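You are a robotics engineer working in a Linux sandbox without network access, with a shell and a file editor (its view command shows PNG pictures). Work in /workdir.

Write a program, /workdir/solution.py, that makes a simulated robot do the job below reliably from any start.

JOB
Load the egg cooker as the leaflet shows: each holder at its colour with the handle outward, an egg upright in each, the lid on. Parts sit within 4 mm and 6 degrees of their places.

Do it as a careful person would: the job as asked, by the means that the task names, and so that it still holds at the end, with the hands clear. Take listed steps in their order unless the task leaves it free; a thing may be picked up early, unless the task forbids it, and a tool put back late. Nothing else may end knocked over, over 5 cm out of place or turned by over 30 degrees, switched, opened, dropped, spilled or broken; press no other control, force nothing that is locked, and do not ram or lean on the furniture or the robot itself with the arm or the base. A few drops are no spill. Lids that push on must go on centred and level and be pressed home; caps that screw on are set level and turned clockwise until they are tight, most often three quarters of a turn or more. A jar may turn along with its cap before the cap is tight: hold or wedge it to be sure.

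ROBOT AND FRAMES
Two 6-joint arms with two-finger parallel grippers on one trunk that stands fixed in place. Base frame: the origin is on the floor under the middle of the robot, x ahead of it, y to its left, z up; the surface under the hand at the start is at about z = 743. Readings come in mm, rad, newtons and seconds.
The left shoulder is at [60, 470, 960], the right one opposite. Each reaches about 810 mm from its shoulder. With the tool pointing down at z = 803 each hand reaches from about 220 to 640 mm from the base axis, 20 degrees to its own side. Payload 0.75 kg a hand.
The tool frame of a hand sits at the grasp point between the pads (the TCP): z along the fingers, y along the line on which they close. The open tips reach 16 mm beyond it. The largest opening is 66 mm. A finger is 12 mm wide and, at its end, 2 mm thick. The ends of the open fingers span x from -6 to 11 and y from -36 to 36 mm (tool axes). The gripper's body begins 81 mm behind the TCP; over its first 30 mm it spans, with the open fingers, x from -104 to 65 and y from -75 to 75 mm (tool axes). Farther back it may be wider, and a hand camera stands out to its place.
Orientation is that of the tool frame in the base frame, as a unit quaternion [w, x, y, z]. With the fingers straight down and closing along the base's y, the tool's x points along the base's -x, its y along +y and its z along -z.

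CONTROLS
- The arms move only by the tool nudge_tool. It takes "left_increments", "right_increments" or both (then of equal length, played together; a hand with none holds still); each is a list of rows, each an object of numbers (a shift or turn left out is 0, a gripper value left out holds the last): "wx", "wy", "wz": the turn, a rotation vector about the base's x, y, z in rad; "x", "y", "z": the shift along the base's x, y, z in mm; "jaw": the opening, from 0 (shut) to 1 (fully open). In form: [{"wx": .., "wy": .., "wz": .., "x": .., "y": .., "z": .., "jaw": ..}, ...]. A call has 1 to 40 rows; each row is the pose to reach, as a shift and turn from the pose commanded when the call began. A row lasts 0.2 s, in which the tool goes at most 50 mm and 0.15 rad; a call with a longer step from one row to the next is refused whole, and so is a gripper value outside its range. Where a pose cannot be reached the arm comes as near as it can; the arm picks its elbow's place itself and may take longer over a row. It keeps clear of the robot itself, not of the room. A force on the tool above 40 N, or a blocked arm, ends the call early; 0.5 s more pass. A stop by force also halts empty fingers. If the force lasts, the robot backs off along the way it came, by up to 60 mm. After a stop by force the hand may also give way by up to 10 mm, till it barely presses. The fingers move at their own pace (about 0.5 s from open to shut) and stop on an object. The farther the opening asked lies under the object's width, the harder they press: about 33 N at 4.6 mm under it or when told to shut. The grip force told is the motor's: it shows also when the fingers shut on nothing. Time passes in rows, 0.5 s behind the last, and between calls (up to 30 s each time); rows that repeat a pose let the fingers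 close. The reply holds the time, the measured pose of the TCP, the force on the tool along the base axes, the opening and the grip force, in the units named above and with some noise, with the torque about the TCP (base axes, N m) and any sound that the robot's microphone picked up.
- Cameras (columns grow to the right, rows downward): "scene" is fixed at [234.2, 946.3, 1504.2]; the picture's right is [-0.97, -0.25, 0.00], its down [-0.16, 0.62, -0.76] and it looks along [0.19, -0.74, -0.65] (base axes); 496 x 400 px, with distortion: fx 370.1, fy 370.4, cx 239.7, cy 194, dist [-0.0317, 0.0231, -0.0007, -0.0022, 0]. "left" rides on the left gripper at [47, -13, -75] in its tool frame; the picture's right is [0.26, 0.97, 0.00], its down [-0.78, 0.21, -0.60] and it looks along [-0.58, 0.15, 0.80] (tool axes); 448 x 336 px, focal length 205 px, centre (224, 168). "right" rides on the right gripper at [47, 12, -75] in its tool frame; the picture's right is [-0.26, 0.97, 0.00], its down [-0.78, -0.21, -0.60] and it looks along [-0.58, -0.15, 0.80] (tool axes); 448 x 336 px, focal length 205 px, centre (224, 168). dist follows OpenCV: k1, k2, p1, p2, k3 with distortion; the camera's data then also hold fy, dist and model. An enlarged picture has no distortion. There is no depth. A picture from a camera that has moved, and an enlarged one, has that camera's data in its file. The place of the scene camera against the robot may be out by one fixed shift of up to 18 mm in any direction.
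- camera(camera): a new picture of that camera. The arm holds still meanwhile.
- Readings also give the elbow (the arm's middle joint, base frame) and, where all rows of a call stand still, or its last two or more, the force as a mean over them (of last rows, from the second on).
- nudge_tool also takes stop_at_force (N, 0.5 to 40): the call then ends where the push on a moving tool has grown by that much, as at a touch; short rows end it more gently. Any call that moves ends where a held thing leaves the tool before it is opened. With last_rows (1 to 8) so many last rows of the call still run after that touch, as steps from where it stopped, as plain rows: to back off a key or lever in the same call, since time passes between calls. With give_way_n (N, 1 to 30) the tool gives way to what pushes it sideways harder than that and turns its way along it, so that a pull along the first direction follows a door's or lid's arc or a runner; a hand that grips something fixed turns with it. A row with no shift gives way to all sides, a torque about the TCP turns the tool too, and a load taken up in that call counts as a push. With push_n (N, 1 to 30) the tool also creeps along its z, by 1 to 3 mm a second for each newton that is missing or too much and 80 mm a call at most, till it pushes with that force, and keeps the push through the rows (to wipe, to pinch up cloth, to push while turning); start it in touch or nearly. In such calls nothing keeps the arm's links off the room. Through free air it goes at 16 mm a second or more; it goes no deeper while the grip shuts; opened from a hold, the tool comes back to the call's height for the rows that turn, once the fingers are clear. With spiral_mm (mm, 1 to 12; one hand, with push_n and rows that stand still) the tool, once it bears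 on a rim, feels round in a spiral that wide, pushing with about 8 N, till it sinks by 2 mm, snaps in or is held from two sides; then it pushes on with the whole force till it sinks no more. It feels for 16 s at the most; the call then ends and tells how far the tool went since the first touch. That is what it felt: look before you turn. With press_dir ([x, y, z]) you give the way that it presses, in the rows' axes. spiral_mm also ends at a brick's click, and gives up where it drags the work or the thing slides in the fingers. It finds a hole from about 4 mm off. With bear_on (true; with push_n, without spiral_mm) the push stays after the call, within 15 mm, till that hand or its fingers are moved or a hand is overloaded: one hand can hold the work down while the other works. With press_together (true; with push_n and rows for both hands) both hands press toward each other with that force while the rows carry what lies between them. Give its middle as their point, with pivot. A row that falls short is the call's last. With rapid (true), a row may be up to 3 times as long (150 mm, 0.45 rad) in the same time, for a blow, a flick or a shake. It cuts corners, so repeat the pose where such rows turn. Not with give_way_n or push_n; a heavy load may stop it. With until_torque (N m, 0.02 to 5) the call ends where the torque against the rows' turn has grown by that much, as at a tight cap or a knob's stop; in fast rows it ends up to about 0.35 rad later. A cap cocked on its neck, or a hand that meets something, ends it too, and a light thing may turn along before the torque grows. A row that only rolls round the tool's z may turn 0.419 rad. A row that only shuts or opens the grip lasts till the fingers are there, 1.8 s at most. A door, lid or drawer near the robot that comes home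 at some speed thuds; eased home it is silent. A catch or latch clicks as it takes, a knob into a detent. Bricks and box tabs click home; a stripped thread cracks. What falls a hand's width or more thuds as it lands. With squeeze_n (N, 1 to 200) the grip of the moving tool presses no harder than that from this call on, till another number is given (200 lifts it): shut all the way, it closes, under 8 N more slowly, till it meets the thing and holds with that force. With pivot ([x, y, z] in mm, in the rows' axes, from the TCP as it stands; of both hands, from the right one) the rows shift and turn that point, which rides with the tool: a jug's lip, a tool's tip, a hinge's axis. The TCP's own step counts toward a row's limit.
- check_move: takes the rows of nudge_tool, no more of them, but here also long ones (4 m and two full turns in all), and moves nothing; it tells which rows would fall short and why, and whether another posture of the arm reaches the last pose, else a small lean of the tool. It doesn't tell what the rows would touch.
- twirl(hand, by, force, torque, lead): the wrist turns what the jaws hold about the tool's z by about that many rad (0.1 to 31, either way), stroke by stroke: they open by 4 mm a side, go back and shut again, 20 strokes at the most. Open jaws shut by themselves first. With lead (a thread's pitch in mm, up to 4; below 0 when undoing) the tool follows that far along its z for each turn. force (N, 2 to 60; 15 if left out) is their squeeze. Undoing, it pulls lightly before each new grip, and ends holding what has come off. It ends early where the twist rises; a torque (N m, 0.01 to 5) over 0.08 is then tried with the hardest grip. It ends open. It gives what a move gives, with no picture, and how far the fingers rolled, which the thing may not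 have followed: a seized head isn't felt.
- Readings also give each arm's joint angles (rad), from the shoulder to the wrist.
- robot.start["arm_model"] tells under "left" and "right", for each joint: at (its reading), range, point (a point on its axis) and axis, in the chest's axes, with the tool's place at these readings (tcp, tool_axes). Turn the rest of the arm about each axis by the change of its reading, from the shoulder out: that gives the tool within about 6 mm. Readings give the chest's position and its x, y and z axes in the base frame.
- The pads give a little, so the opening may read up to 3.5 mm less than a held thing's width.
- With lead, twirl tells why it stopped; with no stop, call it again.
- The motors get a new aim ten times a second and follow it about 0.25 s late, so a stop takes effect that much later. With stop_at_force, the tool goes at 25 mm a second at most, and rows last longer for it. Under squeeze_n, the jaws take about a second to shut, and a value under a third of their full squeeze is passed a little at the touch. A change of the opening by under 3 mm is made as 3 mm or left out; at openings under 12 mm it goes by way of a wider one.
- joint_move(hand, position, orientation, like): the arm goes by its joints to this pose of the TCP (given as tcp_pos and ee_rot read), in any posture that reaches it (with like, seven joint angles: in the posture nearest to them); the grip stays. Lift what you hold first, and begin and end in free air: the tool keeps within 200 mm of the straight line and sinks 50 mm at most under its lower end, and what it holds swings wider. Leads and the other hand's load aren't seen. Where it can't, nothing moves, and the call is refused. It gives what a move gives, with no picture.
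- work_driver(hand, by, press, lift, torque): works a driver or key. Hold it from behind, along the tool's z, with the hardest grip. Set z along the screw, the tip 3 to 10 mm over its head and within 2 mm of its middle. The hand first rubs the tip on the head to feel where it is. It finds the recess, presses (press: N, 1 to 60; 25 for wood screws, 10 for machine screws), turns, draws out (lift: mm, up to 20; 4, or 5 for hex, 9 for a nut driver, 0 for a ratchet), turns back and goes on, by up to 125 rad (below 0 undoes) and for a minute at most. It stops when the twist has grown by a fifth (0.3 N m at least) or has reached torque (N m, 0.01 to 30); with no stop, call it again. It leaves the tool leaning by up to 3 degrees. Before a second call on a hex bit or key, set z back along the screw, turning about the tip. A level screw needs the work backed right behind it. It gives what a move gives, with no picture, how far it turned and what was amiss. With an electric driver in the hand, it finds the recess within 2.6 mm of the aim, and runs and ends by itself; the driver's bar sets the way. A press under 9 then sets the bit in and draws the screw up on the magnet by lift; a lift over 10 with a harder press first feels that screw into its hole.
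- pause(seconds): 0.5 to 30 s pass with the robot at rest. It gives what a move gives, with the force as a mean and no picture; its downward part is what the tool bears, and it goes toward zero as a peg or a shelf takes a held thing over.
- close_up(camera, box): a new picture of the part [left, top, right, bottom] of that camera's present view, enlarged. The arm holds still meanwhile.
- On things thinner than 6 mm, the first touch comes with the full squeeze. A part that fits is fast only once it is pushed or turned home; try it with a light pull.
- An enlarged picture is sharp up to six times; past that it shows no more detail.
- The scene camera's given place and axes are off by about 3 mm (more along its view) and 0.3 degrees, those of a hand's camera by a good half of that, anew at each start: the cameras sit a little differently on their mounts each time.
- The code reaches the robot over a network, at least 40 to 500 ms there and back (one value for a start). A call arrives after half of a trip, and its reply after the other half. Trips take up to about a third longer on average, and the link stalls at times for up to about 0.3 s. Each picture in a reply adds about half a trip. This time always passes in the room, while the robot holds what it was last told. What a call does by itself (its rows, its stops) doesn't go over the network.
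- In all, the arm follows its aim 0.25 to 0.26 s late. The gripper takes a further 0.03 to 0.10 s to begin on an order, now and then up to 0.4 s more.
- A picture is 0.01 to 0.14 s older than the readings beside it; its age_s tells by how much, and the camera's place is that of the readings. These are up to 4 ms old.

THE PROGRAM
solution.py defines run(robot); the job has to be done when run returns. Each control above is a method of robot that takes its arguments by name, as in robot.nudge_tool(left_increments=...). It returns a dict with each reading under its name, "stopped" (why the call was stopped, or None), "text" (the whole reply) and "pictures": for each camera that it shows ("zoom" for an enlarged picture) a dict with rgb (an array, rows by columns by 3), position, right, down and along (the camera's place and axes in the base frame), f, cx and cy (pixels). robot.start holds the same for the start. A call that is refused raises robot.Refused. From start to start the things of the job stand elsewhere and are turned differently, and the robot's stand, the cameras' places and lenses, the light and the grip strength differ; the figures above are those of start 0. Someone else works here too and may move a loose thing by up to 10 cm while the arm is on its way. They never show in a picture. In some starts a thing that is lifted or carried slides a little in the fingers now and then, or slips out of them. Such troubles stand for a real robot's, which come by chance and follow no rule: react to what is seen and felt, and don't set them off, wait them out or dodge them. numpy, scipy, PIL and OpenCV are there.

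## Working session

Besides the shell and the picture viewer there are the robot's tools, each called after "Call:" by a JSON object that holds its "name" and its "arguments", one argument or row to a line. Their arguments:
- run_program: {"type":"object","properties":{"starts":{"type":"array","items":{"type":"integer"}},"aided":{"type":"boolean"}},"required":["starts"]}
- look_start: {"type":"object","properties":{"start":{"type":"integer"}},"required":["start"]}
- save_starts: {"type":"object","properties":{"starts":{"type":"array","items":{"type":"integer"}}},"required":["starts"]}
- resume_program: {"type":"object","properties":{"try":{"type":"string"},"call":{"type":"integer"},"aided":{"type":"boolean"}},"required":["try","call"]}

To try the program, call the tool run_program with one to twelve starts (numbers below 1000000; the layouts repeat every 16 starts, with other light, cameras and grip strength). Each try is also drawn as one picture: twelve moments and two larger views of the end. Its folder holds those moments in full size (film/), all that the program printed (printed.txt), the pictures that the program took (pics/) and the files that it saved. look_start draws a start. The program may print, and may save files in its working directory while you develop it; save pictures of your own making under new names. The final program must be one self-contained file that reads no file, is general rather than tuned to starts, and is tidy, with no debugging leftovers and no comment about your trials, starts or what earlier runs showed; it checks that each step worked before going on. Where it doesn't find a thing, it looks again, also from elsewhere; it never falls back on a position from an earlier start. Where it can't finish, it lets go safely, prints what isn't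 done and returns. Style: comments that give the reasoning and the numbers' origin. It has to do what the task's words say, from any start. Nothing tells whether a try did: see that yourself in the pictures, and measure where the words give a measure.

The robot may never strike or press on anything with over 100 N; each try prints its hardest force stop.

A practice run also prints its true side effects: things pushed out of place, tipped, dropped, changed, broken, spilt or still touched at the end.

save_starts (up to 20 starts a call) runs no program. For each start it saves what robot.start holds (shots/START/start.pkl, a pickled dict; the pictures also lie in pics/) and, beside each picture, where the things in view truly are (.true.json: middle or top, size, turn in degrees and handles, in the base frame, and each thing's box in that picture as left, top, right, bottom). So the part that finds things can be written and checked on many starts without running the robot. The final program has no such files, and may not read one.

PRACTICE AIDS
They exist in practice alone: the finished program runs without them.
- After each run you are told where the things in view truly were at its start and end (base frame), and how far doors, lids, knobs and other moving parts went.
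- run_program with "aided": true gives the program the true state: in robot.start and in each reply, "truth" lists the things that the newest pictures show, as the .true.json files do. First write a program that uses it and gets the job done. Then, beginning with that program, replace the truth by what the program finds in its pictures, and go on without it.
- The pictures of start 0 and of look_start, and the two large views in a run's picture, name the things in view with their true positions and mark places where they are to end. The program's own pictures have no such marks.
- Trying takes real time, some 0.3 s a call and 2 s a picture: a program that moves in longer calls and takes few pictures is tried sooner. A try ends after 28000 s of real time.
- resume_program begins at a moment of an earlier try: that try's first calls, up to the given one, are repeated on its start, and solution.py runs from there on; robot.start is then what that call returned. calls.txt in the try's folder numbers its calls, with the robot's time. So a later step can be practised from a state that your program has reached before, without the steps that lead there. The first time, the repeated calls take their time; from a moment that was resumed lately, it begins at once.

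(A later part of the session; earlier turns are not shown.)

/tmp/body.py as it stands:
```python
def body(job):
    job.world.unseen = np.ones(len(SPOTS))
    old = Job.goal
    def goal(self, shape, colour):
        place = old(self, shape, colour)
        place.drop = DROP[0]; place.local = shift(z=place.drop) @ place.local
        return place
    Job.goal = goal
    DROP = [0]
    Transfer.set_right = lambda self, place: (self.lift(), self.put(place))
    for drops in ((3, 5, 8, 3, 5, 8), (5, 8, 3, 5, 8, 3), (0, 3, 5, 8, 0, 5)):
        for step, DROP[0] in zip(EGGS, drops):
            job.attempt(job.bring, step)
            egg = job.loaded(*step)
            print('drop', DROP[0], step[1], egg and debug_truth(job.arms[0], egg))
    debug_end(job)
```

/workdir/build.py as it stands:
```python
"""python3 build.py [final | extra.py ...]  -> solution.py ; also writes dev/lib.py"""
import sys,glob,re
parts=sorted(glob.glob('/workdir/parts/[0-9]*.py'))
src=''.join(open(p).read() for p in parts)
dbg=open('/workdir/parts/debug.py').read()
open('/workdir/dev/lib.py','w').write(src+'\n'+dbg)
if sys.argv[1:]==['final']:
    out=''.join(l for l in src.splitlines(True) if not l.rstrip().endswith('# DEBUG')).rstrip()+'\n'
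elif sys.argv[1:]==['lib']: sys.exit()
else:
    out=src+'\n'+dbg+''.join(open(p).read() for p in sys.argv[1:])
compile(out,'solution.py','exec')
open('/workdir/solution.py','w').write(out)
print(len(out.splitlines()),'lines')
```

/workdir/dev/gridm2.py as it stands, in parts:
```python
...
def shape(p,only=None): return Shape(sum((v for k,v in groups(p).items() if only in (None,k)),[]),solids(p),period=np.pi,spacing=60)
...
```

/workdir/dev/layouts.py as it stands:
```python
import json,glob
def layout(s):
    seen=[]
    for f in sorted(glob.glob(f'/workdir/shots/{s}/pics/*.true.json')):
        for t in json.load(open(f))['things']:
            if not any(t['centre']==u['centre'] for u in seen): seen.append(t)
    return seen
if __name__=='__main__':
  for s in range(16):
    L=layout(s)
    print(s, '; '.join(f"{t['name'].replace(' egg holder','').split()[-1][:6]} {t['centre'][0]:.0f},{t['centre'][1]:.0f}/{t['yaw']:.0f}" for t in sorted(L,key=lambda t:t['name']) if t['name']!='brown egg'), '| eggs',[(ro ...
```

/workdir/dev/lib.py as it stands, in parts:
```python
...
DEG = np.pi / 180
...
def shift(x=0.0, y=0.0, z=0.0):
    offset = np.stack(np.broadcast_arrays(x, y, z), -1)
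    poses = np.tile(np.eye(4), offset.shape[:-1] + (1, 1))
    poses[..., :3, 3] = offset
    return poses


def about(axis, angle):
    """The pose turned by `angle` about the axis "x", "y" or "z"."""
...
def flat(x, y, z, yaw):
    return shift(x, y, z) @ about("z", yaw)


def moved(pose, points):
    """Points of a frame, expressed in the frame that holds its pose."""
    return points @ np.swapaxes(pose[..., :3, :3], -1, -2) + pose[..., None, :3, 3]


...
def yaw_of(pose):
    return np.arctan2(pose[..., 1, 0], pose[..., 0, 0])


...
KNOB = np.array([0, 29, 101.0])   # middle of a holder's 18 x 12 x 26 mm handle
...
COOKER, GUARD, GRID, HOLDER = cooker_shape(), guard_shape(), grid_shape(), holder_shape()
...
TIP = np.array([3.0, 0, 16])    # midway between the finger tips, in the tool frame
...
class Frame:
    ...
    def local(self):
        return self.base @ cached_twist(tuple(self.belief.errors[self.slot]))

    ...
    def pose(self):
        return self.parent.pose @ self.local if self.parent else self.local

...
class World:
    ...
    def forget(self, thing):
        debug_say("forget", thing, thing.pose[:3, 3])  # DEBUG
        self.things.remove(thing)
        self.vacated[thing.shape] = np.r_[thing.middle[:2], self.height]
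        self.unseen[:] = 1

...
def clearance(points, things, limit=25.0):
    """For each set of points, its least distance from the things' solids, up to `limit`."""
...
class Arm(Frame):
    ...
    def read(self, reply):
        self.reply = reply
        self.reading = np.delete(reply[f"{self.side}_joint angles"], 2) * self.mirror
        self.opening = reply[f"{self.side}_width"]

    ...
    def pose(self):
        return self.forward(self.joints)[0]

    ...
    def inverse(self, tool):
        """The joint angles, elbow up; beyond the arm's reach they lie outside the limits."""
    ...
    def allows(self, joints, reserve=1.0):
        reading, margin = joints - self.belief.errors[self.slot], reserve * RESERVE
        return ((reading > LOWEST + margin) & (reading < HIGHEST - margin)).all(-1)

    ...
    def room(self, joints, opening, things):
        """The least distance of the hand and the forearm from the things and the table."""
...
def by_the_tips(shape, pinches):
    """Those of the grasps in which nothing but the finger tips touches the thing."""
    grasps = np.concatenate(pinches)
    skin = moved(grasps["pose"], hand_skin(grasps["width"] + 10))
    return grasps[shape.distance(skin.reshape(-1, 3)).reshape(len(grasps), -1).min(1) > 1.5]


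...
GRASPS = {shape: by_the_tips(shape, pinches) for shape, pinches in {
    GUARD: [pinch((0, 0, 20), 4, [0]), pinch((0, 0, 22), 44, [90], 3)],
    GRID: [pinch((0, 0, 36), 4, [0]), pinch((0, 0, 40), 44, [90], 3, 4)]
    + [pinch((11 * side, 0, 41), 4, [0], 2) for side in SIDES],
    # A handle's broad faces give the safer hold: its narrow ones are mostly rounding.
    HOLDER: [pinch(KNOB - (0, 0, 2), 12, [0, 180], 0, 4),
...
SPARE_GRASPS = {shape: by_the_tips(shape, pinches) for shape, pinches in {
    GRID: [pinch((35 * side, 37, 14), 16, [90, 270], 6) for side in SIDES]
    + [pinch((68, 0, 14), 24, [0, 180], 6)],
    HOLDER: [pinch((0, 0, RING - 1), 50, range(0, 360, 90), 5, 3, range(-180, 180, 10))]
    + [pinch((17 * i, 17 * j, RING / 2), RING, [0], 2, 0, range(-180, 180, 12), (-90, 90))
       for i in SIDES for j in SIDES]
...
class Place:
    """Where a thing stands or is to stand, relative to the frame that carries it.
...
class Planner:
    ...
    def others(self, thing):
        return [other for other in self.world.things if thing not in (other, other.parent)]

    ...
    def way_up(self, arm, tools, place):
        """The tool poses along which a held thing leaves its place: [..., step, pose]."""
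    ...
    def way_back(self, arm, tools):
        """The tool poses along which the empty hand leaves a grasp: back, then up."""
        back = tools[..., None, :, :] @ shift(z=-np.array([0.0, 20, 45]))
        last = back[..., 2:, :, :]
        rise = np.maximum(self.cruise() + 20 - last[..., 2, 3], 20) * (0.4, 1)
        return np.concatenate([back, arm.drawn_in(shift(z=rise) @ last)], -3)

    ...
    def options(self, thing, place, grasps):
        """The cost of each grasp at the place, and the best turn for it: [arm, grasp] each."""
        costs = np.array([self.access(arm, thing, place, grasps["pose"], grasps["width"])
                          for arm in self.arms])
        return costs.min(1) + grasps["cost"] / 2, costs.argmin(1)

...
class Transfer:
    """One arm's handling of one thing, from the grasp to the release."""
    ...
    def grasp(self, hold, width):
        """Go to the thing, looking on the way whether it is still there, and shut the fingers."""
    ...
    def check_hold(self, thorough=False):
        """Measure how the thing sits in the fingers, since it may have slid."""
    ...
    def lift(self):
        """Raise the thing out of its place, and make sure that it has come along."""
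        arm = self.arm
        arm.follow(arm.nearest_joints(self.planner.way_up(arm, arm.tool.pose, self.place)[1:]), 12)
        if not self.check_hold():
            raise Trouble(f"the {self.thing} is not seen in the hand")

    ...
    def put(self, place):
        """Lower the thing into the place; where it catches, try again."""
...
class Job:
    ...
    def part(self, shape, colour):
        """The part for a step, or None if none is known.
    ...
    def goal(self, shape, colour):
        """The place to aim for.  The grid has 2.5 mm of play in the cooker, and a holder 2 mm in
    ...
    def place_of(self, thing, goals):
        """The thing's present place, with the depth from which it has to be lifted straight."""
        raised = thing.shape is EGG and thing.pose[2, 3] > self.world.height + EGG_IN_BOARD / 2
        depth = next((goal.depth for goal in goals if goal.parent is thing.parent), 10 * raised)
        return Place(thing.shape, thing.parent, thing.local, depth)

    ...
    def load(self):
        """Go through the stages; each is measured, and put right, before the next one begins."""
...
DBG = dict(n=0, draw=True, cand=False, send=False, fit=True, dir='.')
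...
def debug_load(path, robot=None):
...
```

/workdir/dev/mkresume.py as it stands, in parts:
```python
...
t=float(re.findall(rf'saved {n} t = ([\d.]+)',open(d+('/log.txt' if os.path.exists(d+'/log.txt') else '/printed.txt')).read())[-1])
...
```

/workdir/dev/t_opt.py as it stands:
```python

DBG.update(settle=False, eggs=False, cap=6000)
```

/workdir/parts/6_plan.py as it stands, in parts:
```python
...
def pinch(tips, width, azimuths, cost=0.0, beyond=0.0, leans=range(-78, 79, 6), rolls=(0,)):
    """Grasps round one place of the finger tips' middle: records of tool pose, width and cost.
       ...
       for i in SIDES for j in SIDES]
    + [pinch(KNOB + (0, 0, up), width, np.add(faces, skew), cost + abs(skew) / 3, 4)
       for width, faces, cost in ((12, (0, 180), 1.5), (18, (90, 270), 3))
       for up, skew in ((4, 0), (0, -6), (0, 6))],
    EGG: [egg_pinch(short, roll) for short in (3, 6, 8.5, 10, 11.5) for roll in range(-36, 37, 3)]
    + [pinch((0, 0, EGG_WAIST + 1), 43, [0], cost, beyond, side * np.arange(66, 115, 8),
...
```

```bash
cd /workdir && cat parts/2_shapes* | sed -n 130,293p; grep -v "fit#" runs/054_start50002/log.txt | grep -E "cooker \[|bring|plan|put costs|TROUBLE|saved|closed|in hand|bend" | awk '/bring the holder for/{p=1} p' | sed -n 1,70p | cut -c1-150; grep "cooker \[" runs/054_start50002/log.txt
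```

```text
# Each shape has its origin in the middle of its underside.  The cooker's x runs along it and its
# y away from the side with the label.
RIM, FLOOR = 110.0, 30.0    # the cooker's rim and the floor of its 204 x 142 mm well
GUARD_PLATE = 12.0          # top of the guard's plate, on which the grid and the holders stand
GRID_WALL = 22.0
RING, RING_HOLE = 21.0, 19.5    # top of a holder's ring plate, and the radius of its hole
KNOB = np.array([0, 29, 101.0])   # middle of a holder's 18 x 12 x 26 mm handle
HANDLE = np.vstack([KNOB + lattice((-8, 0, 8), (-5, 5), (-12, -4, 4, 12)),     # 1 mm deep in it
                    lattice((-5, 5), [24], np.arange(24, 88, 8))])
EGG_IN_RING, EGG_IN_BOARD = 5.5, 6.0    # height of an egg's underside there
EGG_WAIST = 24.5            # height of an egg's widest part
LID_RIB = 5.0               # the ribs under the lid sink so far into the well
COLUMNS, ROW = (70, 0, -70), 39     # the cells, in the leaflet's order of columns
MARK_ROW = 82.5             # the colour marks on the rim


def fin_edges(bottom, top):
    """The 44 x 4 mm fin by which the guard and the grid are carried."""
    return [rectangle(0, 0, top, 22, 2, 5)] + [line((x, y, bottom), (x, y, top), 3)
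                                               for x in (-22, 22) for y in (-2, 2)]


def cooker_shape():
    edges = [rectangle(0, 0, RIM, 102, 71, 4, -1), rectangle(0, 0, RIM - 2, 119.8, 91.7, 12),
             rectangle(0, 0, 0, 120, 92, 16)]
    edges += [rectangle(x, side * MARK_ROW, RIM + 0.5, 16, 5.5, 4.5)
              for x in COLUMNS for side in SIDES]
    edges += [line((-100, -92.5, z), (100, -92.5, z), 16) for z in (35.4, 85)]   # the label
    edges += [line((x, -92.5, 35.4), (x, -92.5, 85), 6) for x in (-100, 100)]
    walls = []
    for side in SIDES:   # the upper outer edges are rounded, hence the narrower top layer
        walls += [box(0, side * 81.5, 120, 10.5, 0, RIM - 2), box(side * 111, 0, 9, 71, 0, RIM - 2),
                  box(0, side * 80, 117, 9, RIM - 3, RIM),
                  box(side * 109.5, 0, 7.5, 71, RIM - 3, RIM)]
    return Shape(edges, walls + [box(0, 0, 102, 71, 0, FLOOR), box(0, 0, 144, 12, 0, 5)])


def guard_shape():
    """Only a few of its holes are used, since they fit just as well a whole row further on."""
    edges = [circle(9.79 * i, 9.55 * j, GUARD_PLATE, 2.7, 4, -1)
             for i in range(-9, 10, 3) for j in ((-6, -2, 2, 6) if i % 2 else (-4, 4))]
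    edges += [rectangle(0, 0, GUARD_PLATE - 1, 100.5, 69.5, 3)]    # its outline as seen aslant
    feet = [box(90 * i, 57 * j, 5, 5, 0, GUARD_PLATE - 2) for i in SIDES for j in SIDES]
    return Shape(edges + fin_edges(GUARD_PLATE, 34),
                 [box(0, 0, 100, 69, GUARD_PLATE - 2, GUARD_PLATE),
                  box(0, 0, 22, 2, GUARD_PLATE, 34)] + feet, period=np.pi)


def grid_shape():
    """The light tops of its walls look 0.5 mm wider a side than they are.  Their feet stand in
    shadow, and so get few samples."""
    edges = fin_edges(27, 52) + [rectangle(0, 0, 27, 28, 12, 8)]
    walls = [box(0, 0, 22, 2, 27, 52), box(0, 0, 28, 12, 24, 27)]
    for y in (-ROW, ROW):
        edges += [rectangle(0, y, GRID_WALL, 100, 30, 7), rectangle(0, y, 0, 100, 30, 12, -1)]
        walls += [box(0, y + side * 28.25, 99.5, 1.25, 0, GRID_WALL) for side in SIDES]
        for x in COLUMNS:
            edges += [rectangle(x, y, GRID_WALL, 26.5, 26.5, 7, -1),
                      rectangle(x, y, 0, 26.5, 26.5, 40, 1)]
            walls += [box(x + side * 28.25, y, 1.25, 27, 0, GRID_WALL) for side in SIDES]
    return Shape(edges, walls, period=np.pi)


def holder_shape():
    edges = [rectangle(0, 0, RING, 25, 25, 4), rectangle(0, 0, 3, 25, 25, 7),
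             circle(0, 0, RING, RING_HOLE, 28)]
    edges += [line((side * 6, 24, 24), (side * 6, 24, 86), 14) for side in SIDES]
    solids = [box(0, 0, 25, 25, 0, 3), box(0, 0, 25, 25, RING - 2, RING),
              box(0, 24, 5.6, 1, 3, 88), box(0, KNOB[1], 9, 6, 88, 114)]
    falls = [about("y", 100 * DEG), about("y", -100 * DEG), about("x", 117 * DEG),
             about("x", -84 * DEG)]     # on a plate's edge and the handle
    leans = [*about("x", np.arange(-24, -80, -15) * DEG),   # mostly toward the heavy handle
             *about("y", np.array([-70, -45, 45, 70]) * DEG)]
    return Shape(edges, solids, toppled=falls, leaning=leans,
                 curved=(lambda way: KNOB + np.sign(way) * (6, 3, 10) + 3 * unit(way), 36))


def egg_shape():
    angle = np.linspace(0, np.pi, 120)
    radii = 21.37 * np.abs(np.sin(angle)) ** 1.07 * (1 + 0.15 * np.cos(angle))
    balls = [(0, 0, 20, 19.8), (0, 0, 25, 21.5), (0, 0, 34, 19), (0, 0, 43, 13.7)]
    return Shape(balls=balls, curved=(turned_body(radii, 28.5 * (1 - np.cos(angle))), 64),
                 period=0, toppled=[about("y", 90 * DEG)])


def lid_shape():
    edges = [rectangle(0, 0, 7.5, 114, 58, 6)]
    edges += [rectangle(side * 97.5, 0, LID_RIB, 3, 50, 8, 1) for side in SIDES]
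    solids = [box(0, 0, 114, 58, LID_RIB, 9), box(0, 0, 9, 9, 9, 32)]
    solids += [box(side * 97.5, 0, 2.5, 50, 0, LID_RIB) for side in SIDES]
    knob = turned_body((8.5, 10.2, 10.9, 10.9, 10.2, 8.5), (20, 20.7, 22.4, 29.6, 31.3, 32))
    return Shape(edges, solids, curved=(knob, 32), period=np.pi, clear=True)


def board_shape():
    holes = [circle(x, y, 20, 18, 8) for x in (-33, 33) for y in (-66, 0, 66)]
    return Shape([rectangle(0, 0, 20, 66, 100, 6), rectangle(0, 0, 0, 66, 100, 8)] + holes,
                 [box(0, 0, 66, 100, 0, 20)], period=np.pi)


def leaflet_shape():
    """A 420 x 302 mm card that leans back by 30 degrees, with the frames round its drawings."""
    def at(x, up):
        return x, up * np.sin(30 * DEG), up * np.cos(30 * DEG)
    edges = [line(at(-201, up), at(201, up), 20) for up in (0, 96, 184, 272, 302)]
    edges += [line(at(x, 8), at(x, 272), 16) for x in (-210, 0, 210)]
    edges += [line(at(x, 96), at(x, 272), 10) for x in (-100.5, 100.5)]
    steps = [(-210, at(0, up + 20)[1], at(0, up)[2], 210, 170, at(0, up + 20)[2])
             for up in range(0, 300, 20)]
    return Shape(edges, steps, clear=True)


COOKER, GUARD, GRID, HOLDER = cooker_shape(), guard_shape(), grid_shape(), holder_shape()
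EGG, LID, BOARD, LEAFLET = egg_shape(), lid_shape(), board_shape(), leaflet_shape()
NAMES = {COOKER: "cooker", LEAFLET: "leaflet", GUARD: "element guard", GRID: "holder grid",
         LID: "lid", BOARD: "egg board", HOLDER: "holder", EGG: "egg"}
# The robot's shoulders and the plate that carries them, which overhangs the table (base frame).
PEDESTAL = Shape(boxes=[box(75, 0, 105, 605, 775, 835)]
                 + [box(60, 470 * side, 70, 70, 835, 1030) for side in SIDES], spacing=200)

# A finger in cross-sections: tool z, its x from and to, and its inner and outer face counted from
# half the opening.  The inner faces lean, so flat things are held by the very tips.
FINGER = np.array([(16, -3, 9, 0, 2), (0, -8, 12, 1.2, 8), (-15, -14, 15, 2.3, 14),
                   (-30, -19, 18, 3.4, 21), (-38, -22, 21, 4, 23.5), (-47, -25, 27, 4.7, 25.5),
                   (-57, -28, 28, 5.5, 26.5), (-66, -21, 21, 6, 26.5), (-73, -21, 21, 6.5, 26.5)])
TIP = np.array([3.0, 0, 16])    # midway between the finger tips, in the tool frame
FULL_OPENING = 66.0
# The rest of the hand: rail, its top plate, hand camera, the housing opposite, neck and wrist.
HAND = Shape(boxes=[box(0, 0, 19, 77, -100, -73), box(0, 0, 34, 45, -104, -95),
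                    box(52, 0, 13, 26, -96, -74), box(-88, 0, 27, 27, -138, -93),
                    box(-14, 0, 28, 20, -135, -88), box(0, 0, 30, 30, -225, -135)], spacing=27)


def finger_bounds(heights):
    return [np.interp(-heights, -FINGER[:, 0], column) for column in FINGER.T[1:]]


def finger_sections(opening, heights):
    """Points round both fingers at the given tool heights: [finger, height, point, xyz]."""
    low, high, inner, outer = finger_bounds(heights)
    ring = [np.c_[low + (high - low) * share, face + opening / 2, heights]
            for face in (inner, outer) for share in (0, 1 / 3, 2 / 3, 1)]
    return np.stack(ring, 1) * np.array([[1, -1, 1], [1, 1, 1]])[:, None, None]


def hand_distance(points, opening):
    """How far each set of points in the tool frame is from the fingers and the hand."""
    x, y, z = np.moveaxis(points, -1, 0)
    low, high, inner, outer = finger_bounds(z)
    y = np.abs(y) - np.reshape(opening, (-1, 1)) / 2
    gaps = np.array([np.maximum(low - x, x - high), np.maximum(inner - y, y - outer), z - TIP[2]])
    fingers = norm(np.maximum(gaps, 0), axis=0) + np.minimum(gaps.max(0), 0)
    return np.minimum(np.where(z < FINGER[-1, 0], np.inf, fingers),
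                      HAND.distance(points.reshape(-1, 3)).reshape(z.shape)).min(1)


def hand_skin(opening):
    """Points that cover the fingers and the hand, for one opening or for many."""
    heights = np.array([16, 10, 4, -2, -8, -14, -20, -27, -35, -45, -55, -66])
    fingers = finger_sections(0, heights).reshape(-1, 3)
    sides = np.repeat([-0.5, 0.5, 0], [len(fingers) // 2] * 2 + [len(HAND.skin)])
    return np.vstack([fingers, HAND.skin]) + np.multiply.outer(opening, np.outer(sides, (0, 1, 0)))


[2655] bring the holder for the black mark 0.0 False
saved 13 t = 2654.8
[2655] plan black holder take [inf 0.2] leave [12.7  inf] -> right 19.6 [320.   0.] lean/roll [-0.  0.] w 12.0 tips [-0. 29. 95.] 61
[2684] bend 71 at grasp [ 0.5  0.2 -0.8 -0.1  0.1 -0.1]
[2687] closed 11.1 [ 0.5  0.2 -1.4 -0.2  0.  -0.1] 
[2691] in hand True 11.1 [-0.8  0.8 -1.6  0.6 -0.  -0.3] 
[2691] put costs 0.10066316402543055
[2698] in hand True 11.1 [-1.1  0.5 -0.9  0.4  0.2 -0.4] 
[2698] put costs 0.05631597683453966
[2703] in hand True 11.1 [-1.1  0.4 -0.9  0.3  0.1 -0.3] 
saved 14 t = 2716.3
[2716] plan black holder take [0.2 0.1] leave [12.7  inf] -> left 16.8 goal lean/roll [-72.   0.] w 18.0 tips [ 0.4 32.8 99.8] 61
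[2751] bend 162 at grasp [-0.7 -0.9  0.3  0.3 -0.2 -0. ]
[2754] closed 17.0 [ 0.  -1.   0.3  0.3 -0.   0.1] 
[2757] in hand True 17.0 [ 0.2  1.  -0.3  0.5  0.   0.3] 
[2757] put costs 0.8649324291156099
[2766] in hand True 17.0 [-1.5  0.7 -0.2  0.4 -0.2 -3.7] 
[2766] put costs inf
[2766] TROUBLE the black holder does not fit its place as it is held
[2773] in hand True 17.0 [-1.9  0.5 -0.2  0.2 -0.2 -4.2] 
[2773] put costs 0.32223397633714396
[2792] in hand True 17.0 [-2.6 -0.9  0.2 -0.5  0.  -4.9] 
[2792] put costs 0.2604019881387947
[2798] in hand True 17.0 [-2.5 -0.1 -0.4 -0.1 -0.1 -4.9] 
[3278] bring the holder for the white mark 0.0 False
saved 15 t = 3278.0
[3278] plan white holder take [inf 0.5] leave [6.4 inf] -> right 11.3 [275. 105.] lean/roll [24.  0.] w 12.0 tips [-1.6 29.  95.3] 61
[3293] bend 59 at grasp [-0.5  0.5 -0.4  0.   0.1  0.1]
[3296] closed 11.1 [ 0.4  1.7 -0.7 -0.3  0.3  0.1] 
[3300] in hand True 11.1 [-0.4 -0.8 -0.4 -0.5 -0.1  0.4] 
[3300] put costs 0.20448693503066265
[3314] in hand True 11.1 [-3.3 -0.2 -1.8 -0.3  1.2 -0.1] 
[3314] put costs 0.18761272604138526
[3320] in hand True 11.1 [-3.4  0.1 -3.3 -0.2  1.2 -0.2] 
saved 16 t = 3337.2
[3337] plan white holder take [0.  0.3] leave [6.4 inf] -> left 7.9 goal lean/roll [48.  0.] w 18.0 tips [ 0.  32.  96.3] 1
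[3361] bend 202 at grasp [-0.4  0.3  0.1 -0.   0.   0.3]
[3364] closed 17.0 [ 0.   0.7  0.  -0.1  0.2  0.2] 
[3368] in hand True 17.0 [ 0.   1.7  0.9  0.3  0.  -0.1] 
[3368] put costs 1.067604095928941
[3383] in hand True 17.0 [-0.1  1.4  1.2  0.   0.2  0.1] 
[3383] put costs 0.9242155051676978
[3388] in hand True 17.0 [-0.1  1.7  0.9  0.2  0.2  0. ] 
[3394] in hand True 17.0 [0.1 1.4 1.3 0.1 0.1 0. ] 
[3410] bring the holder for the blue mark 0.0 False
saved 17 t = 3410.2
[3410] plan blue holder take [inf  0.] leave [5.4 inf] -> right 10.2 [ 395. -135.] lean/roll [-0.  0.] w 12.0 tips [ 0. 29. 95.] 61
[3436] bend 133 at grasp [-0.1 -0.1 -0.3 -0.1  0.3 -0.1]
[3439] closed 11.1 [ 0.4  0.5 -0.2 -0.3  0.4 -0.1] 
[3443] in hand True 11.1 [ 0.2  0.3 -0.6  0.1 -0.2 -0.3] 
[3443] put costs 0.04972857504587873
[3458] in hand True 11.1 [-0.1  0.1 -1.7 -0.1 -0.3 -0.1] 
[3458] put costs 0.025292389585446187
[3464] in hand True 11.1 [-0.  -0.1 -2.2 -0.1 -0.3 -0. ] 
saved 18 t = 3478.7
[3479] plan blue holder take [2. 0.] leave [5.6 inf] -> left 7.8 goal lean/roll [48.  0.] w 18.0 tips [ 0.  32.  96.3] 1
[3511] bend 47 at grasp [-1.3 -0.2  0.1  0.  -0.4  0.1]
[3513] closed 17.0 [ 1.1  0.  -1.6 -0.1 -0.4  0.5] 
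[3518] in hand True 17.0 [-0.2  8.3 -4.4  4.5  0.1  0.2] 
[3518] put costs 0.20675710483010548
[3533] in hand True 17.0 [-0.1 12.3 -6.5  6.7  0.  -0.1] 
[3533] put costs 0.2295897954795848
[3538] in hand True 17.0 [ 0.  12.7 -6.5  7.  -0.  -0.2] 
[3544] in hand True 17.0 [ 0.2 12.4 -6.2  6.9 -0.1 -0.1] 
[3595] bring the holder for the black mark 0.0 False
saved 19 t = 3594.8
[3595] plan black holder take [0.1 0.1] leave [12.5  inf] -> right 19.2 [320. -60.] lean/roll [-0.  0.] w 12.0 tips [-0. 29. 95.] 61
[3618] bend 111 at grasp [ 0.9 -0.3 -1.2  0.   0.2 -0. ]
[3621] closed 11.1 [ 0.3 -1.1 -0.7  0.2  0.  -0. ] 
[3625] in hand True 11.1 [-0.7 -0.5 -0.8 -0.2  0.1 -0.1] 
[20] found cooker [596.9 108.9 804.5] 0
[162] cooker [598.8  93.6 748.7] -91.9857070260867 [ 8. 10. 10.  9.  9.  8.] [3 4 5 0 1 2]
```

```bash
cd /workdir && python3 build.py lib && cat > dev/fit1.py <<'EOF'
from sim import *
np.set_printoptions(precision=2, suppress=True, linewidth=190)
def show(job, arm, thing, place, hold, width):
    pl = job.planner
    tools = place.pose @ hold
    back = pl.way_back(arm, tools); up = pl.way_up(arm, tools, place)
    j = arm.inverse(np.concatenate([back, up])); op = width + place.gap * (np.arange(12) < 5)
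    r = arm.room(j, op, pl.others(thing))
    rd = j - arm.belief.errors[arm.slot]
    ps = up @ inv(hold); cl = clearance(moved(ps, thing.shape.skin), pl.others(thing)); sw = norm(ps[:, :2, 3] - place.pose[:2, 3], axis=1)
    print('   ok', arm.allows(j, .2).astype(int), 'room', r.round(), 'j0', rd[0], 'j6', rd[6], 'cl', cl.round(), 'sway', sw.round())
for path, colour in (('054_start920015/job10', 'blue'), ('054_start50002/job14', 'black')):
    job = debug_load(f'/workdir/runs/{path}.pkl'); pl = job.planner
    thing = job.part(HOLDER, colour); goal = job.goal(HOLDER, colour)
    print(path, goal.pose[:3, 3], yaw_of(goal.pose) / DEG, [a.shoulder for a in job.arms])
    G = np.concatenate([GRASPS[HOLDER], SPARE_GRASPS[HOLDER]])
    c = pl.options(thing, goal, G)[0]
    for a, g in zip(*np.unravel_index(np.argsort(c.ravel())[:14], c.shape)):
        if np.isfinite(c[a, g]): print(job.arms[a].side, round(c[a, g], 1), 'gcost', G['cost'][g].round(1), 'w', G['width'][g], 'z', G['pose'][g, :3, 2], 'x', G['pose'][g, :3, 0], 'tips', moved(G['pose'][g], TIP)[0])
    a, g = np.unravel_index(c.argmin(), c.shape); arm = job.arms[a]
    arm.held = thing
    for d in (4, 0, -2, -4):
        print(d); show(job, arm, thing, goal, about('z', -d * DEG) @ G['pose'][g], 17)
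EOF
cd dev && OMP_NUM_THREADS=1 python3 fit1.py
```

```text
054_start920015/job10 [618.63   8.59 789.66] -89.86941408795128 [array([ 54.35, 471.25, 960.82]), array([  61.84, -469.54,  959.12])]
left 13.7 gcost 8.2 w 18.0 z [ 0.1   0.95 -0.31] x [-0.03 -0.31 -0.95] tips [ 0.4  32.78 99.76]
4
   ok [1 1 1 1 1 1 1 1 1 1 1 1] room [ 1.  7. 15. 25. 25.  1. 25. 25. 25. 25. 25. 25.] j0 [-0.83  1.11  0.73  1.4   0.65 -1.57] j6 [-0.83  1.06  0.72  1.32  0.66 -1.47] cl [ 0.  7.  7.  7. 21. 25. 25.] sway [0. 0. 0. 0. 0. 0. 0.]
0
   ok [1 1 1 1 1 1 1 1 1 1 1 1] room [ 1.  7. 15. 25. 25.  1. 25. 25. 25. 25. 25. 25.] j0 [-0.85  1.16  0.63  1.34  0.74 -1.52] j6 [-0.85  1.12  0.61  1.27  0.76 -1.43] cl [ 0.  7.  7.  7. 21. 25. 25.] sway [0. 0. 0. 0. 0. 3. 8.]
-2
   ok [1 1 1 1 1 1 1 1 1 1 1 1] room [ 1.  7. 15. 25. 25.  1. 25. 25. 25. 25. 25. 25.] j0 [-0.85  1.2   0.56  1.3   0.79 -1.48] j6 [-0.85  1.15  0.54  1.24  0.81 -1.4 ] cl [ 0.  7.  7.  7. 21. 25. 25.] sway [ 0.  0.  0.  0.  3.  7. 12.]
-4
   ok [0 1 1 1 1 0 1 1 1 1 1 1] room [ 1.  7. 15. 25. 25.  1. 25. 25. 25. 25. 25. 25.] j0 [-0.86  1.24  0.46  1.27  0.85 -1.43] j6 [-0.86  1.2   0.44  1.21  0.87 -1.35] cl [ 0.  7.  5.  4. 20. 25. 25.] sway [ 0.  0.  2.  4.  7. 11. 16.]
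054_start50002/job14 [636.66  24.13 789.9 ] -92.21999001514224 [array([ 57.05, 477.76, 959.88]), array([  63.15, -466.46,  960.3 ])]
left 5.0 gcost 8.2 w 18.0 z [ 0.1   0.95 -0.31] x [-0.03 -0.31 -0.95] tips [ 0.4  32.78 99.76]
left 21.2 gcost 7.7 w 18.0 z [ 0.1   0.91 -0.41] x [-0.04 -0.4  -0.91] tips [ 0.38 32.63 99.37]
4
   ok [1 1 1 1 1 1 1 1 1 1 1 1] room [16. 14. 15. 23. 25. 16. 25. 25. 25. 25. 25. 25.] j0 [-0.81  1.12  0.73  1.48  0.57 -1.6 ] j6 [-0.81  1.07  0.72  1.39  0.58 -1.49] cl [-0.  7.  7.  7.  7. 15. 25.] sway [0. 0. 0. 0. 0. 0. 0.]
0
   ok [1 1 1 1 1 1 1 1 1 1 1 1] room [17. 14. 15. 23. 25. 17. 25. 25. 25. 25. 25. 25.] j0 [-0.83  1.17  0.63  1.42  0.66 -1.54] j6 [-0.83  1.12  0.62  1.34  0.67 -1.45] cl [-0.  7.  7.  7.  7. 15. 25.] sway [0. 0. 0. 0. 0. 0. 0.]
-2
   ok [1 1 1 1 1 1 1 1 1 1 1 1] room [14. 14. 15. 23. 25. 14. 25. 25. 25. 25. 25. 25.] j0 [-0.83  1.2   0.57  1.39  0.7  -1.51] j6 [-0.83  1.15  0.56  1.32  0.72 -1.42] cl [-0.  7.  7.  7.  7. 15. 25.] sway [0. 0. 0. 0. 0. 1. 3.]
-4
   ok [0 1 1 1 1 0 1 1 1 1 1 1] room [12. 14. 15. 23. 25. 12. 25. 25. 25. 25. 25. 25.] j0 [-0.84  1.24  0.49  1.35  0.76 -1.47] j6 [-0.84  1.19  0.48  1.29  0.78 -1.39] cl [-0.  7.  7.  8.  9. 17. 25.] sway [0. 0. 0. 1. 3. 5. 7.]
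```

```bash
cd /workdir && cat > dev/fit2.py <<'EOF'
from sim import *
np.set_printoptions(precision=2, suppress=True, linewidth=190)
from fit1 import show
for path, colour in (('054_start920015/job10', 'blue'), ('054_start50002/job14', 'black')):
    job = debug_load(f'/workdir/runs/{path}.pkl'); pl = job.planner
    thing = job.part(HOLDER, colour)
    G = np.concatenate([GRASPS[HOLDER], SPARE_GRASPS[HOLDER]])
    G = G[np.abs(G['pose'][:,0,1]*G['pose'][:,1,1])<.03]
    for lx,ly in ((0,0),(2,0),(3,0),(4,0),(5,0),(6,0),(8,0),(3,3),(3,-3),(4,4),(4,-4)):
        goal = job.goal(HOLDER, colour)
        goal.local = goal.local @ shift(z=25*np.sin((abs(lx)+abs(ly))*DEG)+10) @ about('x', lx*DEG)@about('y',ly*DEG)@shift(z=-10)
        c = pl.options(thing, goal, G)[0]
        print('LEAN',lx,ly, c.min(1))
        for a, g in zip(*np.unravel_index(np.argsort(c.ravel())[:2], c.shape)):
            if np.isfinite(c[a, g]):
                print('  ',job.arms[a].side, round(c[a, g], 1), 'gcost', G['cost'][g].round(1), 'w', G['width'][g], 'z', G['pose'][g, :3, 2], 'tips', moved(G['pose'][g], TIP)[0], job.arms[a].inverse(goal.pose@G['pose'][g])-job.arms[a].belief.errors[job.arms[a].slot])
EOF
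cd dev && sed -i 's/^for path, colour/if __name__ == "__main__":\n  for path, colour/' fit1.py && OMP_NUM_THREADS=1 python3 fit2.py; python3 - <<'EOF'
import pickle
s=pickle.load(open('/workdir/shots/0/start.pkl','rb'))
for j in s['arm_model']['left']['joints'] if 'joints' in s['arm_model']['left'] else [s['arm_model']['left']]: print(j)
EOF
```

```text
LEAN 0 0 [inf inf]
LEAN 2 0 [inf inf]
LEAN 3 0 [inf inf]
LEAN 4 0 [inf inf]
LEAN 5 0 [inf inf]
LEAN 6 0 [inf inf]
LEAN 8 0 [inf inf]
LEAN 3 3 [inf inf]
LEAN 3 -3 [21.02   inf]
   left 21.0 gcost 6.2 w 18.0 z [ 0.    0.95 -0.31] tips [  0.    32.8  103.76] [-0.87  1.2   0.57  1.39  0.86 -1.62]
LEAN 4 4 [inf inf]
LEAN 4 -4 [6.79  inf]
   left 6.8 gcost 4.7 w 18.0 z [ 0.    0.95 -0.31] tips [ 0.   32.8  97.76] [-0.87  1.18  0.62  1.45  0.85 -1.71]
   left 7.4 gcost 6.2 w 18.0 z [ 0.    0.95 -0.31] tips [  0.    32.8  103.76] [-0.87  1.17  0.64  1.45  0.85 -1.71]
LEAN 0 0 [inf inf]
LEAN 2 0 [inf inf]
LEAN 3 0 [inf inf]
LEAN 4 0 [inf inf]
LEAN 5 0 [inf inf]
LEAN 6 0 [inf inf]
LEAN 8 0 [4.13  inf]
   left 4.1 gcost 5.7 w 18.0 z [ 0.    0.91 -0.41] tips [  0.    32.65 103.37] [-0.87  1.19  0.58  1.44  0.81 -1.59]
   left 18.5 gcost 4.2 w 18.0 z [ 0.    0.91 -0.41] tips [ 0.   32.65 97.37] [-0.87  1.2   0.57  1.45  0.8  -1.59]
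LEAN 3 3 [inf inf]
LEAN 3 -3 [4.24  inf]
   left 4.2 gcost 6.2 w 18.0 z [ 0.    0.95 -0.31] tips [  0.    32.8  103.76] [-0.85  1.19  0.6   1.49  0.77 -1.68]
   left 18.6 gcost 4.7 w 18.0 z [ 0.    0.95 -0.31] tips [ 0.   32.8  97.76] [-0.85  1.2   0.59  1.49  0.77 -1.68]
LEAN 4 4 [inf inf]
LEAN 4 -4 [3.31  inf]
   left 3.3 gcost 4.2 w 18.0 z [ 0.    0.91 -0.41] tips [ 0.   32.65 97.37] [-0.84  1.17  0.59  1.33  0.75 -1.56]
   left 3.7 gcost 4.7 w 18.0 z [ 0.    0.95 -0.31] tips [ 0.   32.8  97.76] [-0.85  1.18  0.65  1.56  0.76 -1.77]
{'at': [0.97093, 0.59271, 0.0, 0.90548, -0.0007, 1.67063, 0.96395], 'range': [[-3.05433, 3.05433], [-1.81514, 1.22173], [0.0, 0.0], [0.03491, 3.10669], [-3.05433, 3.05433], [-1.8326, 2.19911], [-3.05433, 3.05433]], 'point': [[60.0, 470.0, -48.1], [60.0, 470.0, 0.0], [60.0, 470.0, 0.0], [182.5, 290.9, 215.6], [295.1, 126.3, 230.1], [351.4, 43.9, 237.4], [349.8, 46.3, 132.7]], 'axis': [[0.0, 0.0, -1.0], [0.8254, 0.5645, 0.0], [0.0, 0.0, 0.0], [0.8254, 0.5645, 0.0], [-0.563, 0.8233, -0.0727], [0.8254, 0.5645, 0.0008], [0.0147, -0.0228, 0.9996]], 'slides': [False, False, False, False, False, False, False], 'tcp': [348.5, 48.5, 37.7], 'tool_axes': [[-0.9999, 0.0061, 0.014], [0.0064, 0.9997, 0.0227], [-0.0139, 0.0228, -0.9996]]}
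```

```bash
cd /workdir && cp -r parts parts_v10 && cat dev/mkresume.py dev/ed.py dev/t_long.py && python3 - <<'EOF'
import sys; sys.path.insert(0,'dev')
from ed import *
p='/workdir/parts/6_plan.py'
s=open(p).read()
old='''    + [pinch(KNOB + (0, 0, up), width, np.add(faces, skew), cost + abs(skew) / 3, 4)
       for width, faces, cost in ((12, (0, 180), 1.5), (18, (90, 270), 3))
       for up, skew in ((4, 0), (0, -6), (0, 6))],
'''
new='''    + [pinch(KNOB + (0, 0, 4), 12, [0, 180], 1.5, 4), pinch(KNOB + (0, 0, 4), 18, [90, 270], 3, 4),
       pinch(KNOB, 20, [60, 120, 240, 300], 3, 6, (-84, -78, -72, -66, 66, 72, 78, 84))],
'''
assert old in s
open(p,'w').write(s.replace(old,new))
EOF
python3 build.py lib && cd dev && sed -i 's/^    job = debug_load/    job = debug_load/' fit1.py && OMP_NUM_THREADS=1 python3 fit1.py
```

```text
"""mkresume.py run_folder n [body.py] -> solution.py that resumes from jobNN.pkl"""
import os,sys,re,subprocess,zlib,base64
d,n=sys.argv[1],int(sys.argv[2])
t=float(re.findall(rf'saved {n} t = ([\d.]+)',open(d+('/log.txt' if os.path.exists(d+'/log.txt') else '/printed.txt')).read())[-1])
lines=open(d+'/calls.txt').read().split('\n')
for l in lines:
    m=re.findall(r'([\d.]+) s',l)
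    if m and abs(float(m[0])-t)<2.5: print(l[:110])
blob=base64.b64encode(zlib.compress(open(f'{d}/job{n:02d}.pkl','rb').read())).decode()
body=open(sys.argv[3]).read() if len(sys.argv)>3 else 'def body(job):\n    job.load()\n'
open('/tmp/res.py','w').write(f'''
import zlib,base64
{body}
def run(robot):
    job=debug_load(zlib.decompress(base64.b64decode("{blob}")),robot)
    try: body(job)
    except (Trouble,RuntimeError) as e: print("Not done:",e)
    job.finish()
''')
subprocess.run(['python3','/workdir/build.py','/workdir/dev/t_opt.py','/tmp/res.py'])
def rep(path,old,new,count=1):
    path='/workdir/parts/'+path.removesuffix('.py')+'.py' if not path.startswith('/') else path
    s=open(path).read()
    assert s.count(old)>=1,('not found',old[:60])
    assert count==0 or s.count(old)==count,('count',s.count(old),old[:60])
    open(path,'w').write(s.replace(old,new))
def between(path,start,end,new):
    """replace from `start` up to (not including) `end`"""
    path='/workdir/parts/'+path.removesuffix('.py')+'.py' if not path.startswith('/') else path
    s=open(path).read();assert s.count(start)==1,(s.count(start),start)
    i=s.index(start);j=s.index(end,i+1) if end else len(s)
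    open(path,'w').write(s[:i]+new+s[j:])
DBG.update(settle=False, eggs=False, cap=9000)
054_start920015/job10 [618.63   8.59 789.66] -89.86941408795128 [array([ 54.35, 471.25, 960.82]), array([  61.84, -469.54,  959.12])]
left 18.0 gcost 5.7 w 20.0 z [ 0.46  0.79 -0.41] x [-0.2  -0.35 -0.91] tips [ 2.74 33.75 98.56]
right 18.1 gcost 5.7 w 20.0 z [-0.46  0.79 -0.41] x [ 0.2  -0.35 -0.91] tips [-2.74 33.75 98.56]
4
   ok [0 0 0 0 0 0 1 1 1 1 1 1] room [11. 19. 25. 25. 25. 11. 25. 25. 25. 25. 25. 25.] j0 [-0.69  0.97  0.95  0.86  0.14 -0.87] j6 [-0.69  0.92  0.93  0.57  0.19 -0.57] cl [ 0.  7.  7.  7. 21. 25. 25.] sway [0. 0. 0. 0. 0. 0. 0.]
0
   ok [1 1 1 1 1 1 1 1 1 1 1 1] room [11. 19. 25. 25. 25. 11. 25. 25. 25. 25. 25. 25.] j0 [-0.71  0.97  0.94  1.11  0.22 -1.16] j6 [-0.71  0.92  0.92  0.86  0.25 -0.9 ] cl [ 0.  7.  7.  7. 21. 25. 25.] sway [0. 0. 0. 0. 0. 0. 0.]
-2
   ok [1 1 1 1 1 1 1 1 1 1 1 1] room [11. 19. 25. 25. 25. 11. 25. 25. 25. 25. 25. 25.] j0 [-0.72  0.98  0.94  1.17  0.26 -1.23] j6 [-0.72  0.93  0.92  0.94  0.29 -1.  ] cl [ 0.  7.  7.  7. 21. 25. 25.] sway [0. 0. 0. 0. 0. 0. 0.]
-4
   ok [1 1 1 1 1 1 1 1 1 1 1 1] room [11. 19. 25. 25. 25. 11. 25. 25. 25. 25. 25. 25.] j0 [-0.73  0.98  0.93  1.2   0.3  -1.28] j6 [-0.73  0.93  0.91  1.    0.33 -1.07] cl [ 0.  7.  7.  7. 21. 25. 25.] sway [0. 0. 0. 0. 0. 0. 0.]
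054_start50002/job14 [636.66  24.13 789.9 ] -92.21999001514224 [array([ 57.05, 477.76, 959.88]), array([  63.15, -466.46,  960.3 ])]
right 18.7 gcost 5.7 w 20.0 z [-0.46  0.79 -0.41] x [ 0.2  -0.35 -0.91] tips [-2.74 33.75 98.56]
right 23.7 gcost 6.2 w 20.0 z [-0.48  0.82 -0.31] x [ 0.15 -0.27 -0.95] tips [-2.85 33.94 99.15]
4
   ok [1 1 1 1 1 1 1 1 1 1 1 1] room [10. 18. 25. 25. 25. 10. 25. 25. 25. 25. 25. 25.] j0 [ 0.76  1.14  0.6  -0.86  0.38  1.02] j6 [ 0.76  1.1   0.57 -0.75  0.43  0.9 ] cl [-0.  7.  7.  7.  7. 15. 25.] sway [0. 0. 0. 0. 0. 1. 4.]
0
   ok [1 1 1 1 1 1 1 1 1 1 1 1] room [11. 18. 25. 25. 25. 11. 25. 25. 25. 25. 25. 25.] j0 [ 0.74  1.12  0.64 -0.76  0.3   0.9 ] j6 [ 0.74  1.08  0.61 -0.64  0.35  0.77] cl [-0.  7.  7.  7.  7. 15. 25.] sway [0. 0. 0. 0. 0. 0. 1.]
-2
   ok [1 1 1 1 1 1 1 1 1 1 1 1] room [10. 18. 25. 25. 25. 10. 25. 25. 25. 25. 25. 25.] j0 [ 0.73  1.12  0.65 -0.69  0.27  0.81] j6 [ 0.73  1.07  0.62 -0.57  0.32  0.68] cl [-0.  7.  7.  7.  7. 15. 25.] sway [0. 0. 0. 0. 0. 0. 1.]
-4
   ok [1 1 0 0 0 1 1 1 1 1 1 1] room [10. 18. 24. 25. 25. 10. 25. 25. 25. 25. 25. 25.] j0 [ 0.72  1.11  0.66 -0.59  0.24  0.7 ] j6 [ 0.72  1.07  0.63 -0.47  0.29  0.58] cl [-0.  7.  7.  7.  7. 15. 25.] sway [0. 0. 0. 0. 0. 0. 0.]
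```

```bash
cd /workdir && cat > dev/b_diag.py <<'EOF'
def body(job):
    DBG.update(screen=True, fit=False, draw=False)
    thing = job.part(HOLDER, 'blue'); pl = job.planner
    say = debug_say
    globals()['debug_say'] = lambda *a: say(*a) if a[0] in ('closed', 'in hand', 'left', 'TROUBLE') else None
    for skew, lean in ((20, 72), (26, 72), (14, 72), (20, 60), (32, 66), (20, 48)):
        G = by_the_tips(HOLDER, [pinch(KNOB, 20, np.add.outer((90, 270), (skew, -skew)).ravel(), 3, 6, (-lean, lean))])
        G = G[(G['pose'][:, 2, 0] < 0) & (G['pose'][:, 1, 2] > 0)]
        start = job.place_of(thing, [])
        c = pl.options(thing, start, G)[0]
        a, g = np.unravel_index(c.argmin(), c.shape)
        print('SKEW', skew, 'lean', lean, c.min(), G['pose'][g, :3, 2])
        if not np.isfinite(c.min()): continue
        job.transfer = t = Transfer(job.lookout, job.arms[a], thing, start)
        t.grasp(G['pose'][g], 20); t.lift(); t.check_hold(True)
        job.arms[a].robot.pause(seconds=15)
        place = Place(HOLDER, job.world.table, flat(*start.local[:2, 3], 0, yaw_of(start.local)))
        place.turns = lambda: about('z', np.zeros(1))
        t.put(place); job.transfer = None
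EOF
python3 dev/mkresume.py runs/054_start920015 10 dev/b_diag.py
```

```text
2520 lines
518 991.4 s nudge_tool
519 991.5 s camera
520 993.2 s nudge_tool
```

Call:
{"name": "resume_program", "arguments": {
  "try": "054_start920015",
  "call": 520
}}

```text
start 920015: the program ran to its end; ended at 1344 s after 208 calls; force stops 0; side effects: none; picture: runs/055_start920015/film.png
truly, at the start (base frame, mm): element guard middle [373.0, 203.0, 765.0], turned -129.0 degrees; holder grid middle [708.0, 226.0, 774.0], turned -88.0 degrees; red egg holder middle [657.0, -416.0, 805.0], turned 116.0 degrees; brown egg middle [517.0, -532.0, 783.0], turned -91.0 degrees; yellow egg holder middle [353.0, -183.0, 805.0], turned 113.0 degrees; brown egg middle [515.0, -598.0, 783.0], turned -91.0 degrees; green egg holder middle [685.0, -300.0, 805.0], turned 106.0 degrees; brown egg middle [583.0, -534.0, 783.0], turned -91.0 degrees; blue egg holder middle [397.0, -317.0, 805.0], turned -147.0 degrees; brown egg middle [581.0, -600.0, 783.0], turned -91.0 degrees; white egg holder middle [723.0, -191.0, 805.0], turned 60.0 degrees; brown egg middle [649.0, -536.0, 783.0], turned -91.0 degrees; black egg holder middle [537.0, -296.0, 805.0], turned 84.0 degrees; brown egg middle [760.0, -472.0, 777.0], turned -101.0 degrees; cooker lid middle [584.0, 425.0, 764.0], turned -11.0 degrees; egg board middle [582.0, -567.0, 758.0], turned -91.0 degrees
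truly, at the end (base frame, mm): element guard middle [577.0, -62.0, 795.0], turned 90.0 degrees; holder grid middle [576.0, -63.0, 816.0], turned -90.0 degrees; red egg holder middle [657.0, -416.0, 805.0], turned 116.0 degrees; brown egg middle [517.0, -532.0, 783.0], turned -91.0 degrees; yellow egg holder middle [353.0, -183.0, 805.0], turned 113.0 degrees; brown egg middle [515.0, -598.0, 783.0], turned -91.0 degrees; green egg holder middle [685.0, -300.0, 805.0], turned 106.0 degrees; brown egg middle [583.0, -534.0, 783.0], turned -91.0 degrees; blue egg holder middle [319.0, -10.0, 805.0], turned 158.0 degrees; brown egg middle [581.0, -600.0, 783.0], turned -91.0 degrees; white egg holder middle [620.0, -63.0, 847.0], turned -91.0 degrees; brown egg middle [649.0, -536.0, 783.0], turned -91.0 degrees; black egg holder middle [618.0, -132.0, 847.0], turned -90.0 degrees; brown egg middle [760.0, -472.0, 777.0], turned -101.0 degrees; cooker lid middle [584.0, 425.0, 764.0], turned -11.0 degrees
 19.4 [-0.   1.5  0.   0.8  0.1  0.2] 
[1034] in hand True 19.4 [ 0.2  2.5 -0.2  1.3 -0.   0.3] 
[1052] in hand True 19.4 [ 0.5  3.2 -0.3  1.6 -0.   0.5] 
[1058] in hand True 19.4 [ 0.6  3.9 -0.3  1.8 -0.1  0.5] 
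[1071] left True [ 0.7 -1.  -0.  -0.  -0.   1.5] 
SKEW 26 lean 72 3.1501553602250825 [ 0.4  0.9 -0.3]
[1080] closed 19.7 [ 2.3  0.3 -0.3  0.1  0.4  0.2] 
[1084] in hand True 19.7 [ 0.4  1.3  2.3  0.3 -0.1 -0.3] 
[1084] in hand True 19.7 [ 0.4  1.4  2.4  0.3 -0.2 -0.4] 
[1103] in hand True 19.7 [ 0.1  1.1  2.4  0.2 -0.1 -0.6] 
[1108] in hand True 19.7 [-0.1  1.   2.4  0.2 -0.1 -0.7] 
[1121] left True [-1.   1.5 -0.  -0.  -0.   0.7] 
SKEW 14 lean 72 3.140418232010763 [ 0.2  0.9 -0.3]
[1135] closed 17.0 [ 0.7  0.3 -0.6  0.   0.3 -0. ] 
[1139] in hand True 17.0 [-1.9  0.7  0.7  0.2  0.8 -0.7] 
[1139] in hand True 17.0 [-2.   0.4  0.7  0.2  0.7 -1. ] 
[1158] in hand True 17.0 [-2.   0.4  0.6  0.3  0.6 -1.2] 
[1164] in hand True 17.0 [-2.4 -0.4  0.8 -0.   0.7 -1.4] 
[1177] left True [-0.1 -0.3 -0.  -0.   0.  -0.3] 
SKEW 20 lean 60 2.651163026535832 [ 0.3  0.8 -0.5]
[1188] closed 17.0 [ 0.8 -1.6  1.1  0.3  0.3  0.2] 
[1192] in hand True 17.0 [-4.4  0.1  1.6  0.3  2.1 -0.6] 
[1192] in hand True 17.0 [-4.6 -0.2  1.8  0.1  2.1 -1.1] 
[1211] in hand True 17.0 [-4.7 -0.5  1.9 -0.1  1.9 -1.6] 
[1217] in hand True 17.0 [-5.  -1.3  2.2 -0.7  2.  -1.9] 
[1227] left True [ 1.1  1.6  0.   0.   0.  -2.5] 
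SKEW 32 lean 66 2.905047233873728 [ 0.5  0.8 -0.4]
[1239] closed 17.0 [-0.   0.6 -0.1 -0.1  0.3  0.2] 
[1244] in hand True 17.0 [-6.2  1.5  0.9  0.9  3.2 -0.9] 
[1244] in hand True 17.0 [-6.7  1.2  1.3  0.7  3.3 -1.1] 
[1262] in hand True 17.0 [-6.9  0.8  1.5  0.3  3.4 -1.3] 
[1268] in hand True 17.0 [-7.6 -0.1  1.8 -0.1  3.6 -1.6] 
[1280] left True [ 3.5  3.5 -0.   0.   0.  -2. ] 
SKEW 20 lean 48 2.2542859772805026 [ 0.3  0.7 -0.7]
[1292] closed 17.0 [ 0.1 -0.2  0.3  0.2  0.4 -0. ] 
[1296] in hand True 17.0 [-4.7  0.3  0.3  0.4  2.3 -0.9] 
[1296] in hand True 17.0 [-5.  -0.4  0.5  0.1  2.1 -1.4] 
[1315] in hand True 17.0 [-4.7 -0.4  0.5  0.2  1.7 -1.9] 
[1321] in hand True 17.0 [-4.7 -0.6  0.3 -0.   1.6 -2.2] 
[1334] left True [-0.3 -1.9 -0.1  0.   0.  -2.7] 
Not in place: the holder for the blue mark, the holder for the green mark, the holder for the yellow mark, the holder for the red mark, the egg for the black mark, the egg for the white mark, the egg for the blue mark, the egg for the green mark, the egg for the yellow mark, the egg for the red mark, the lid
```

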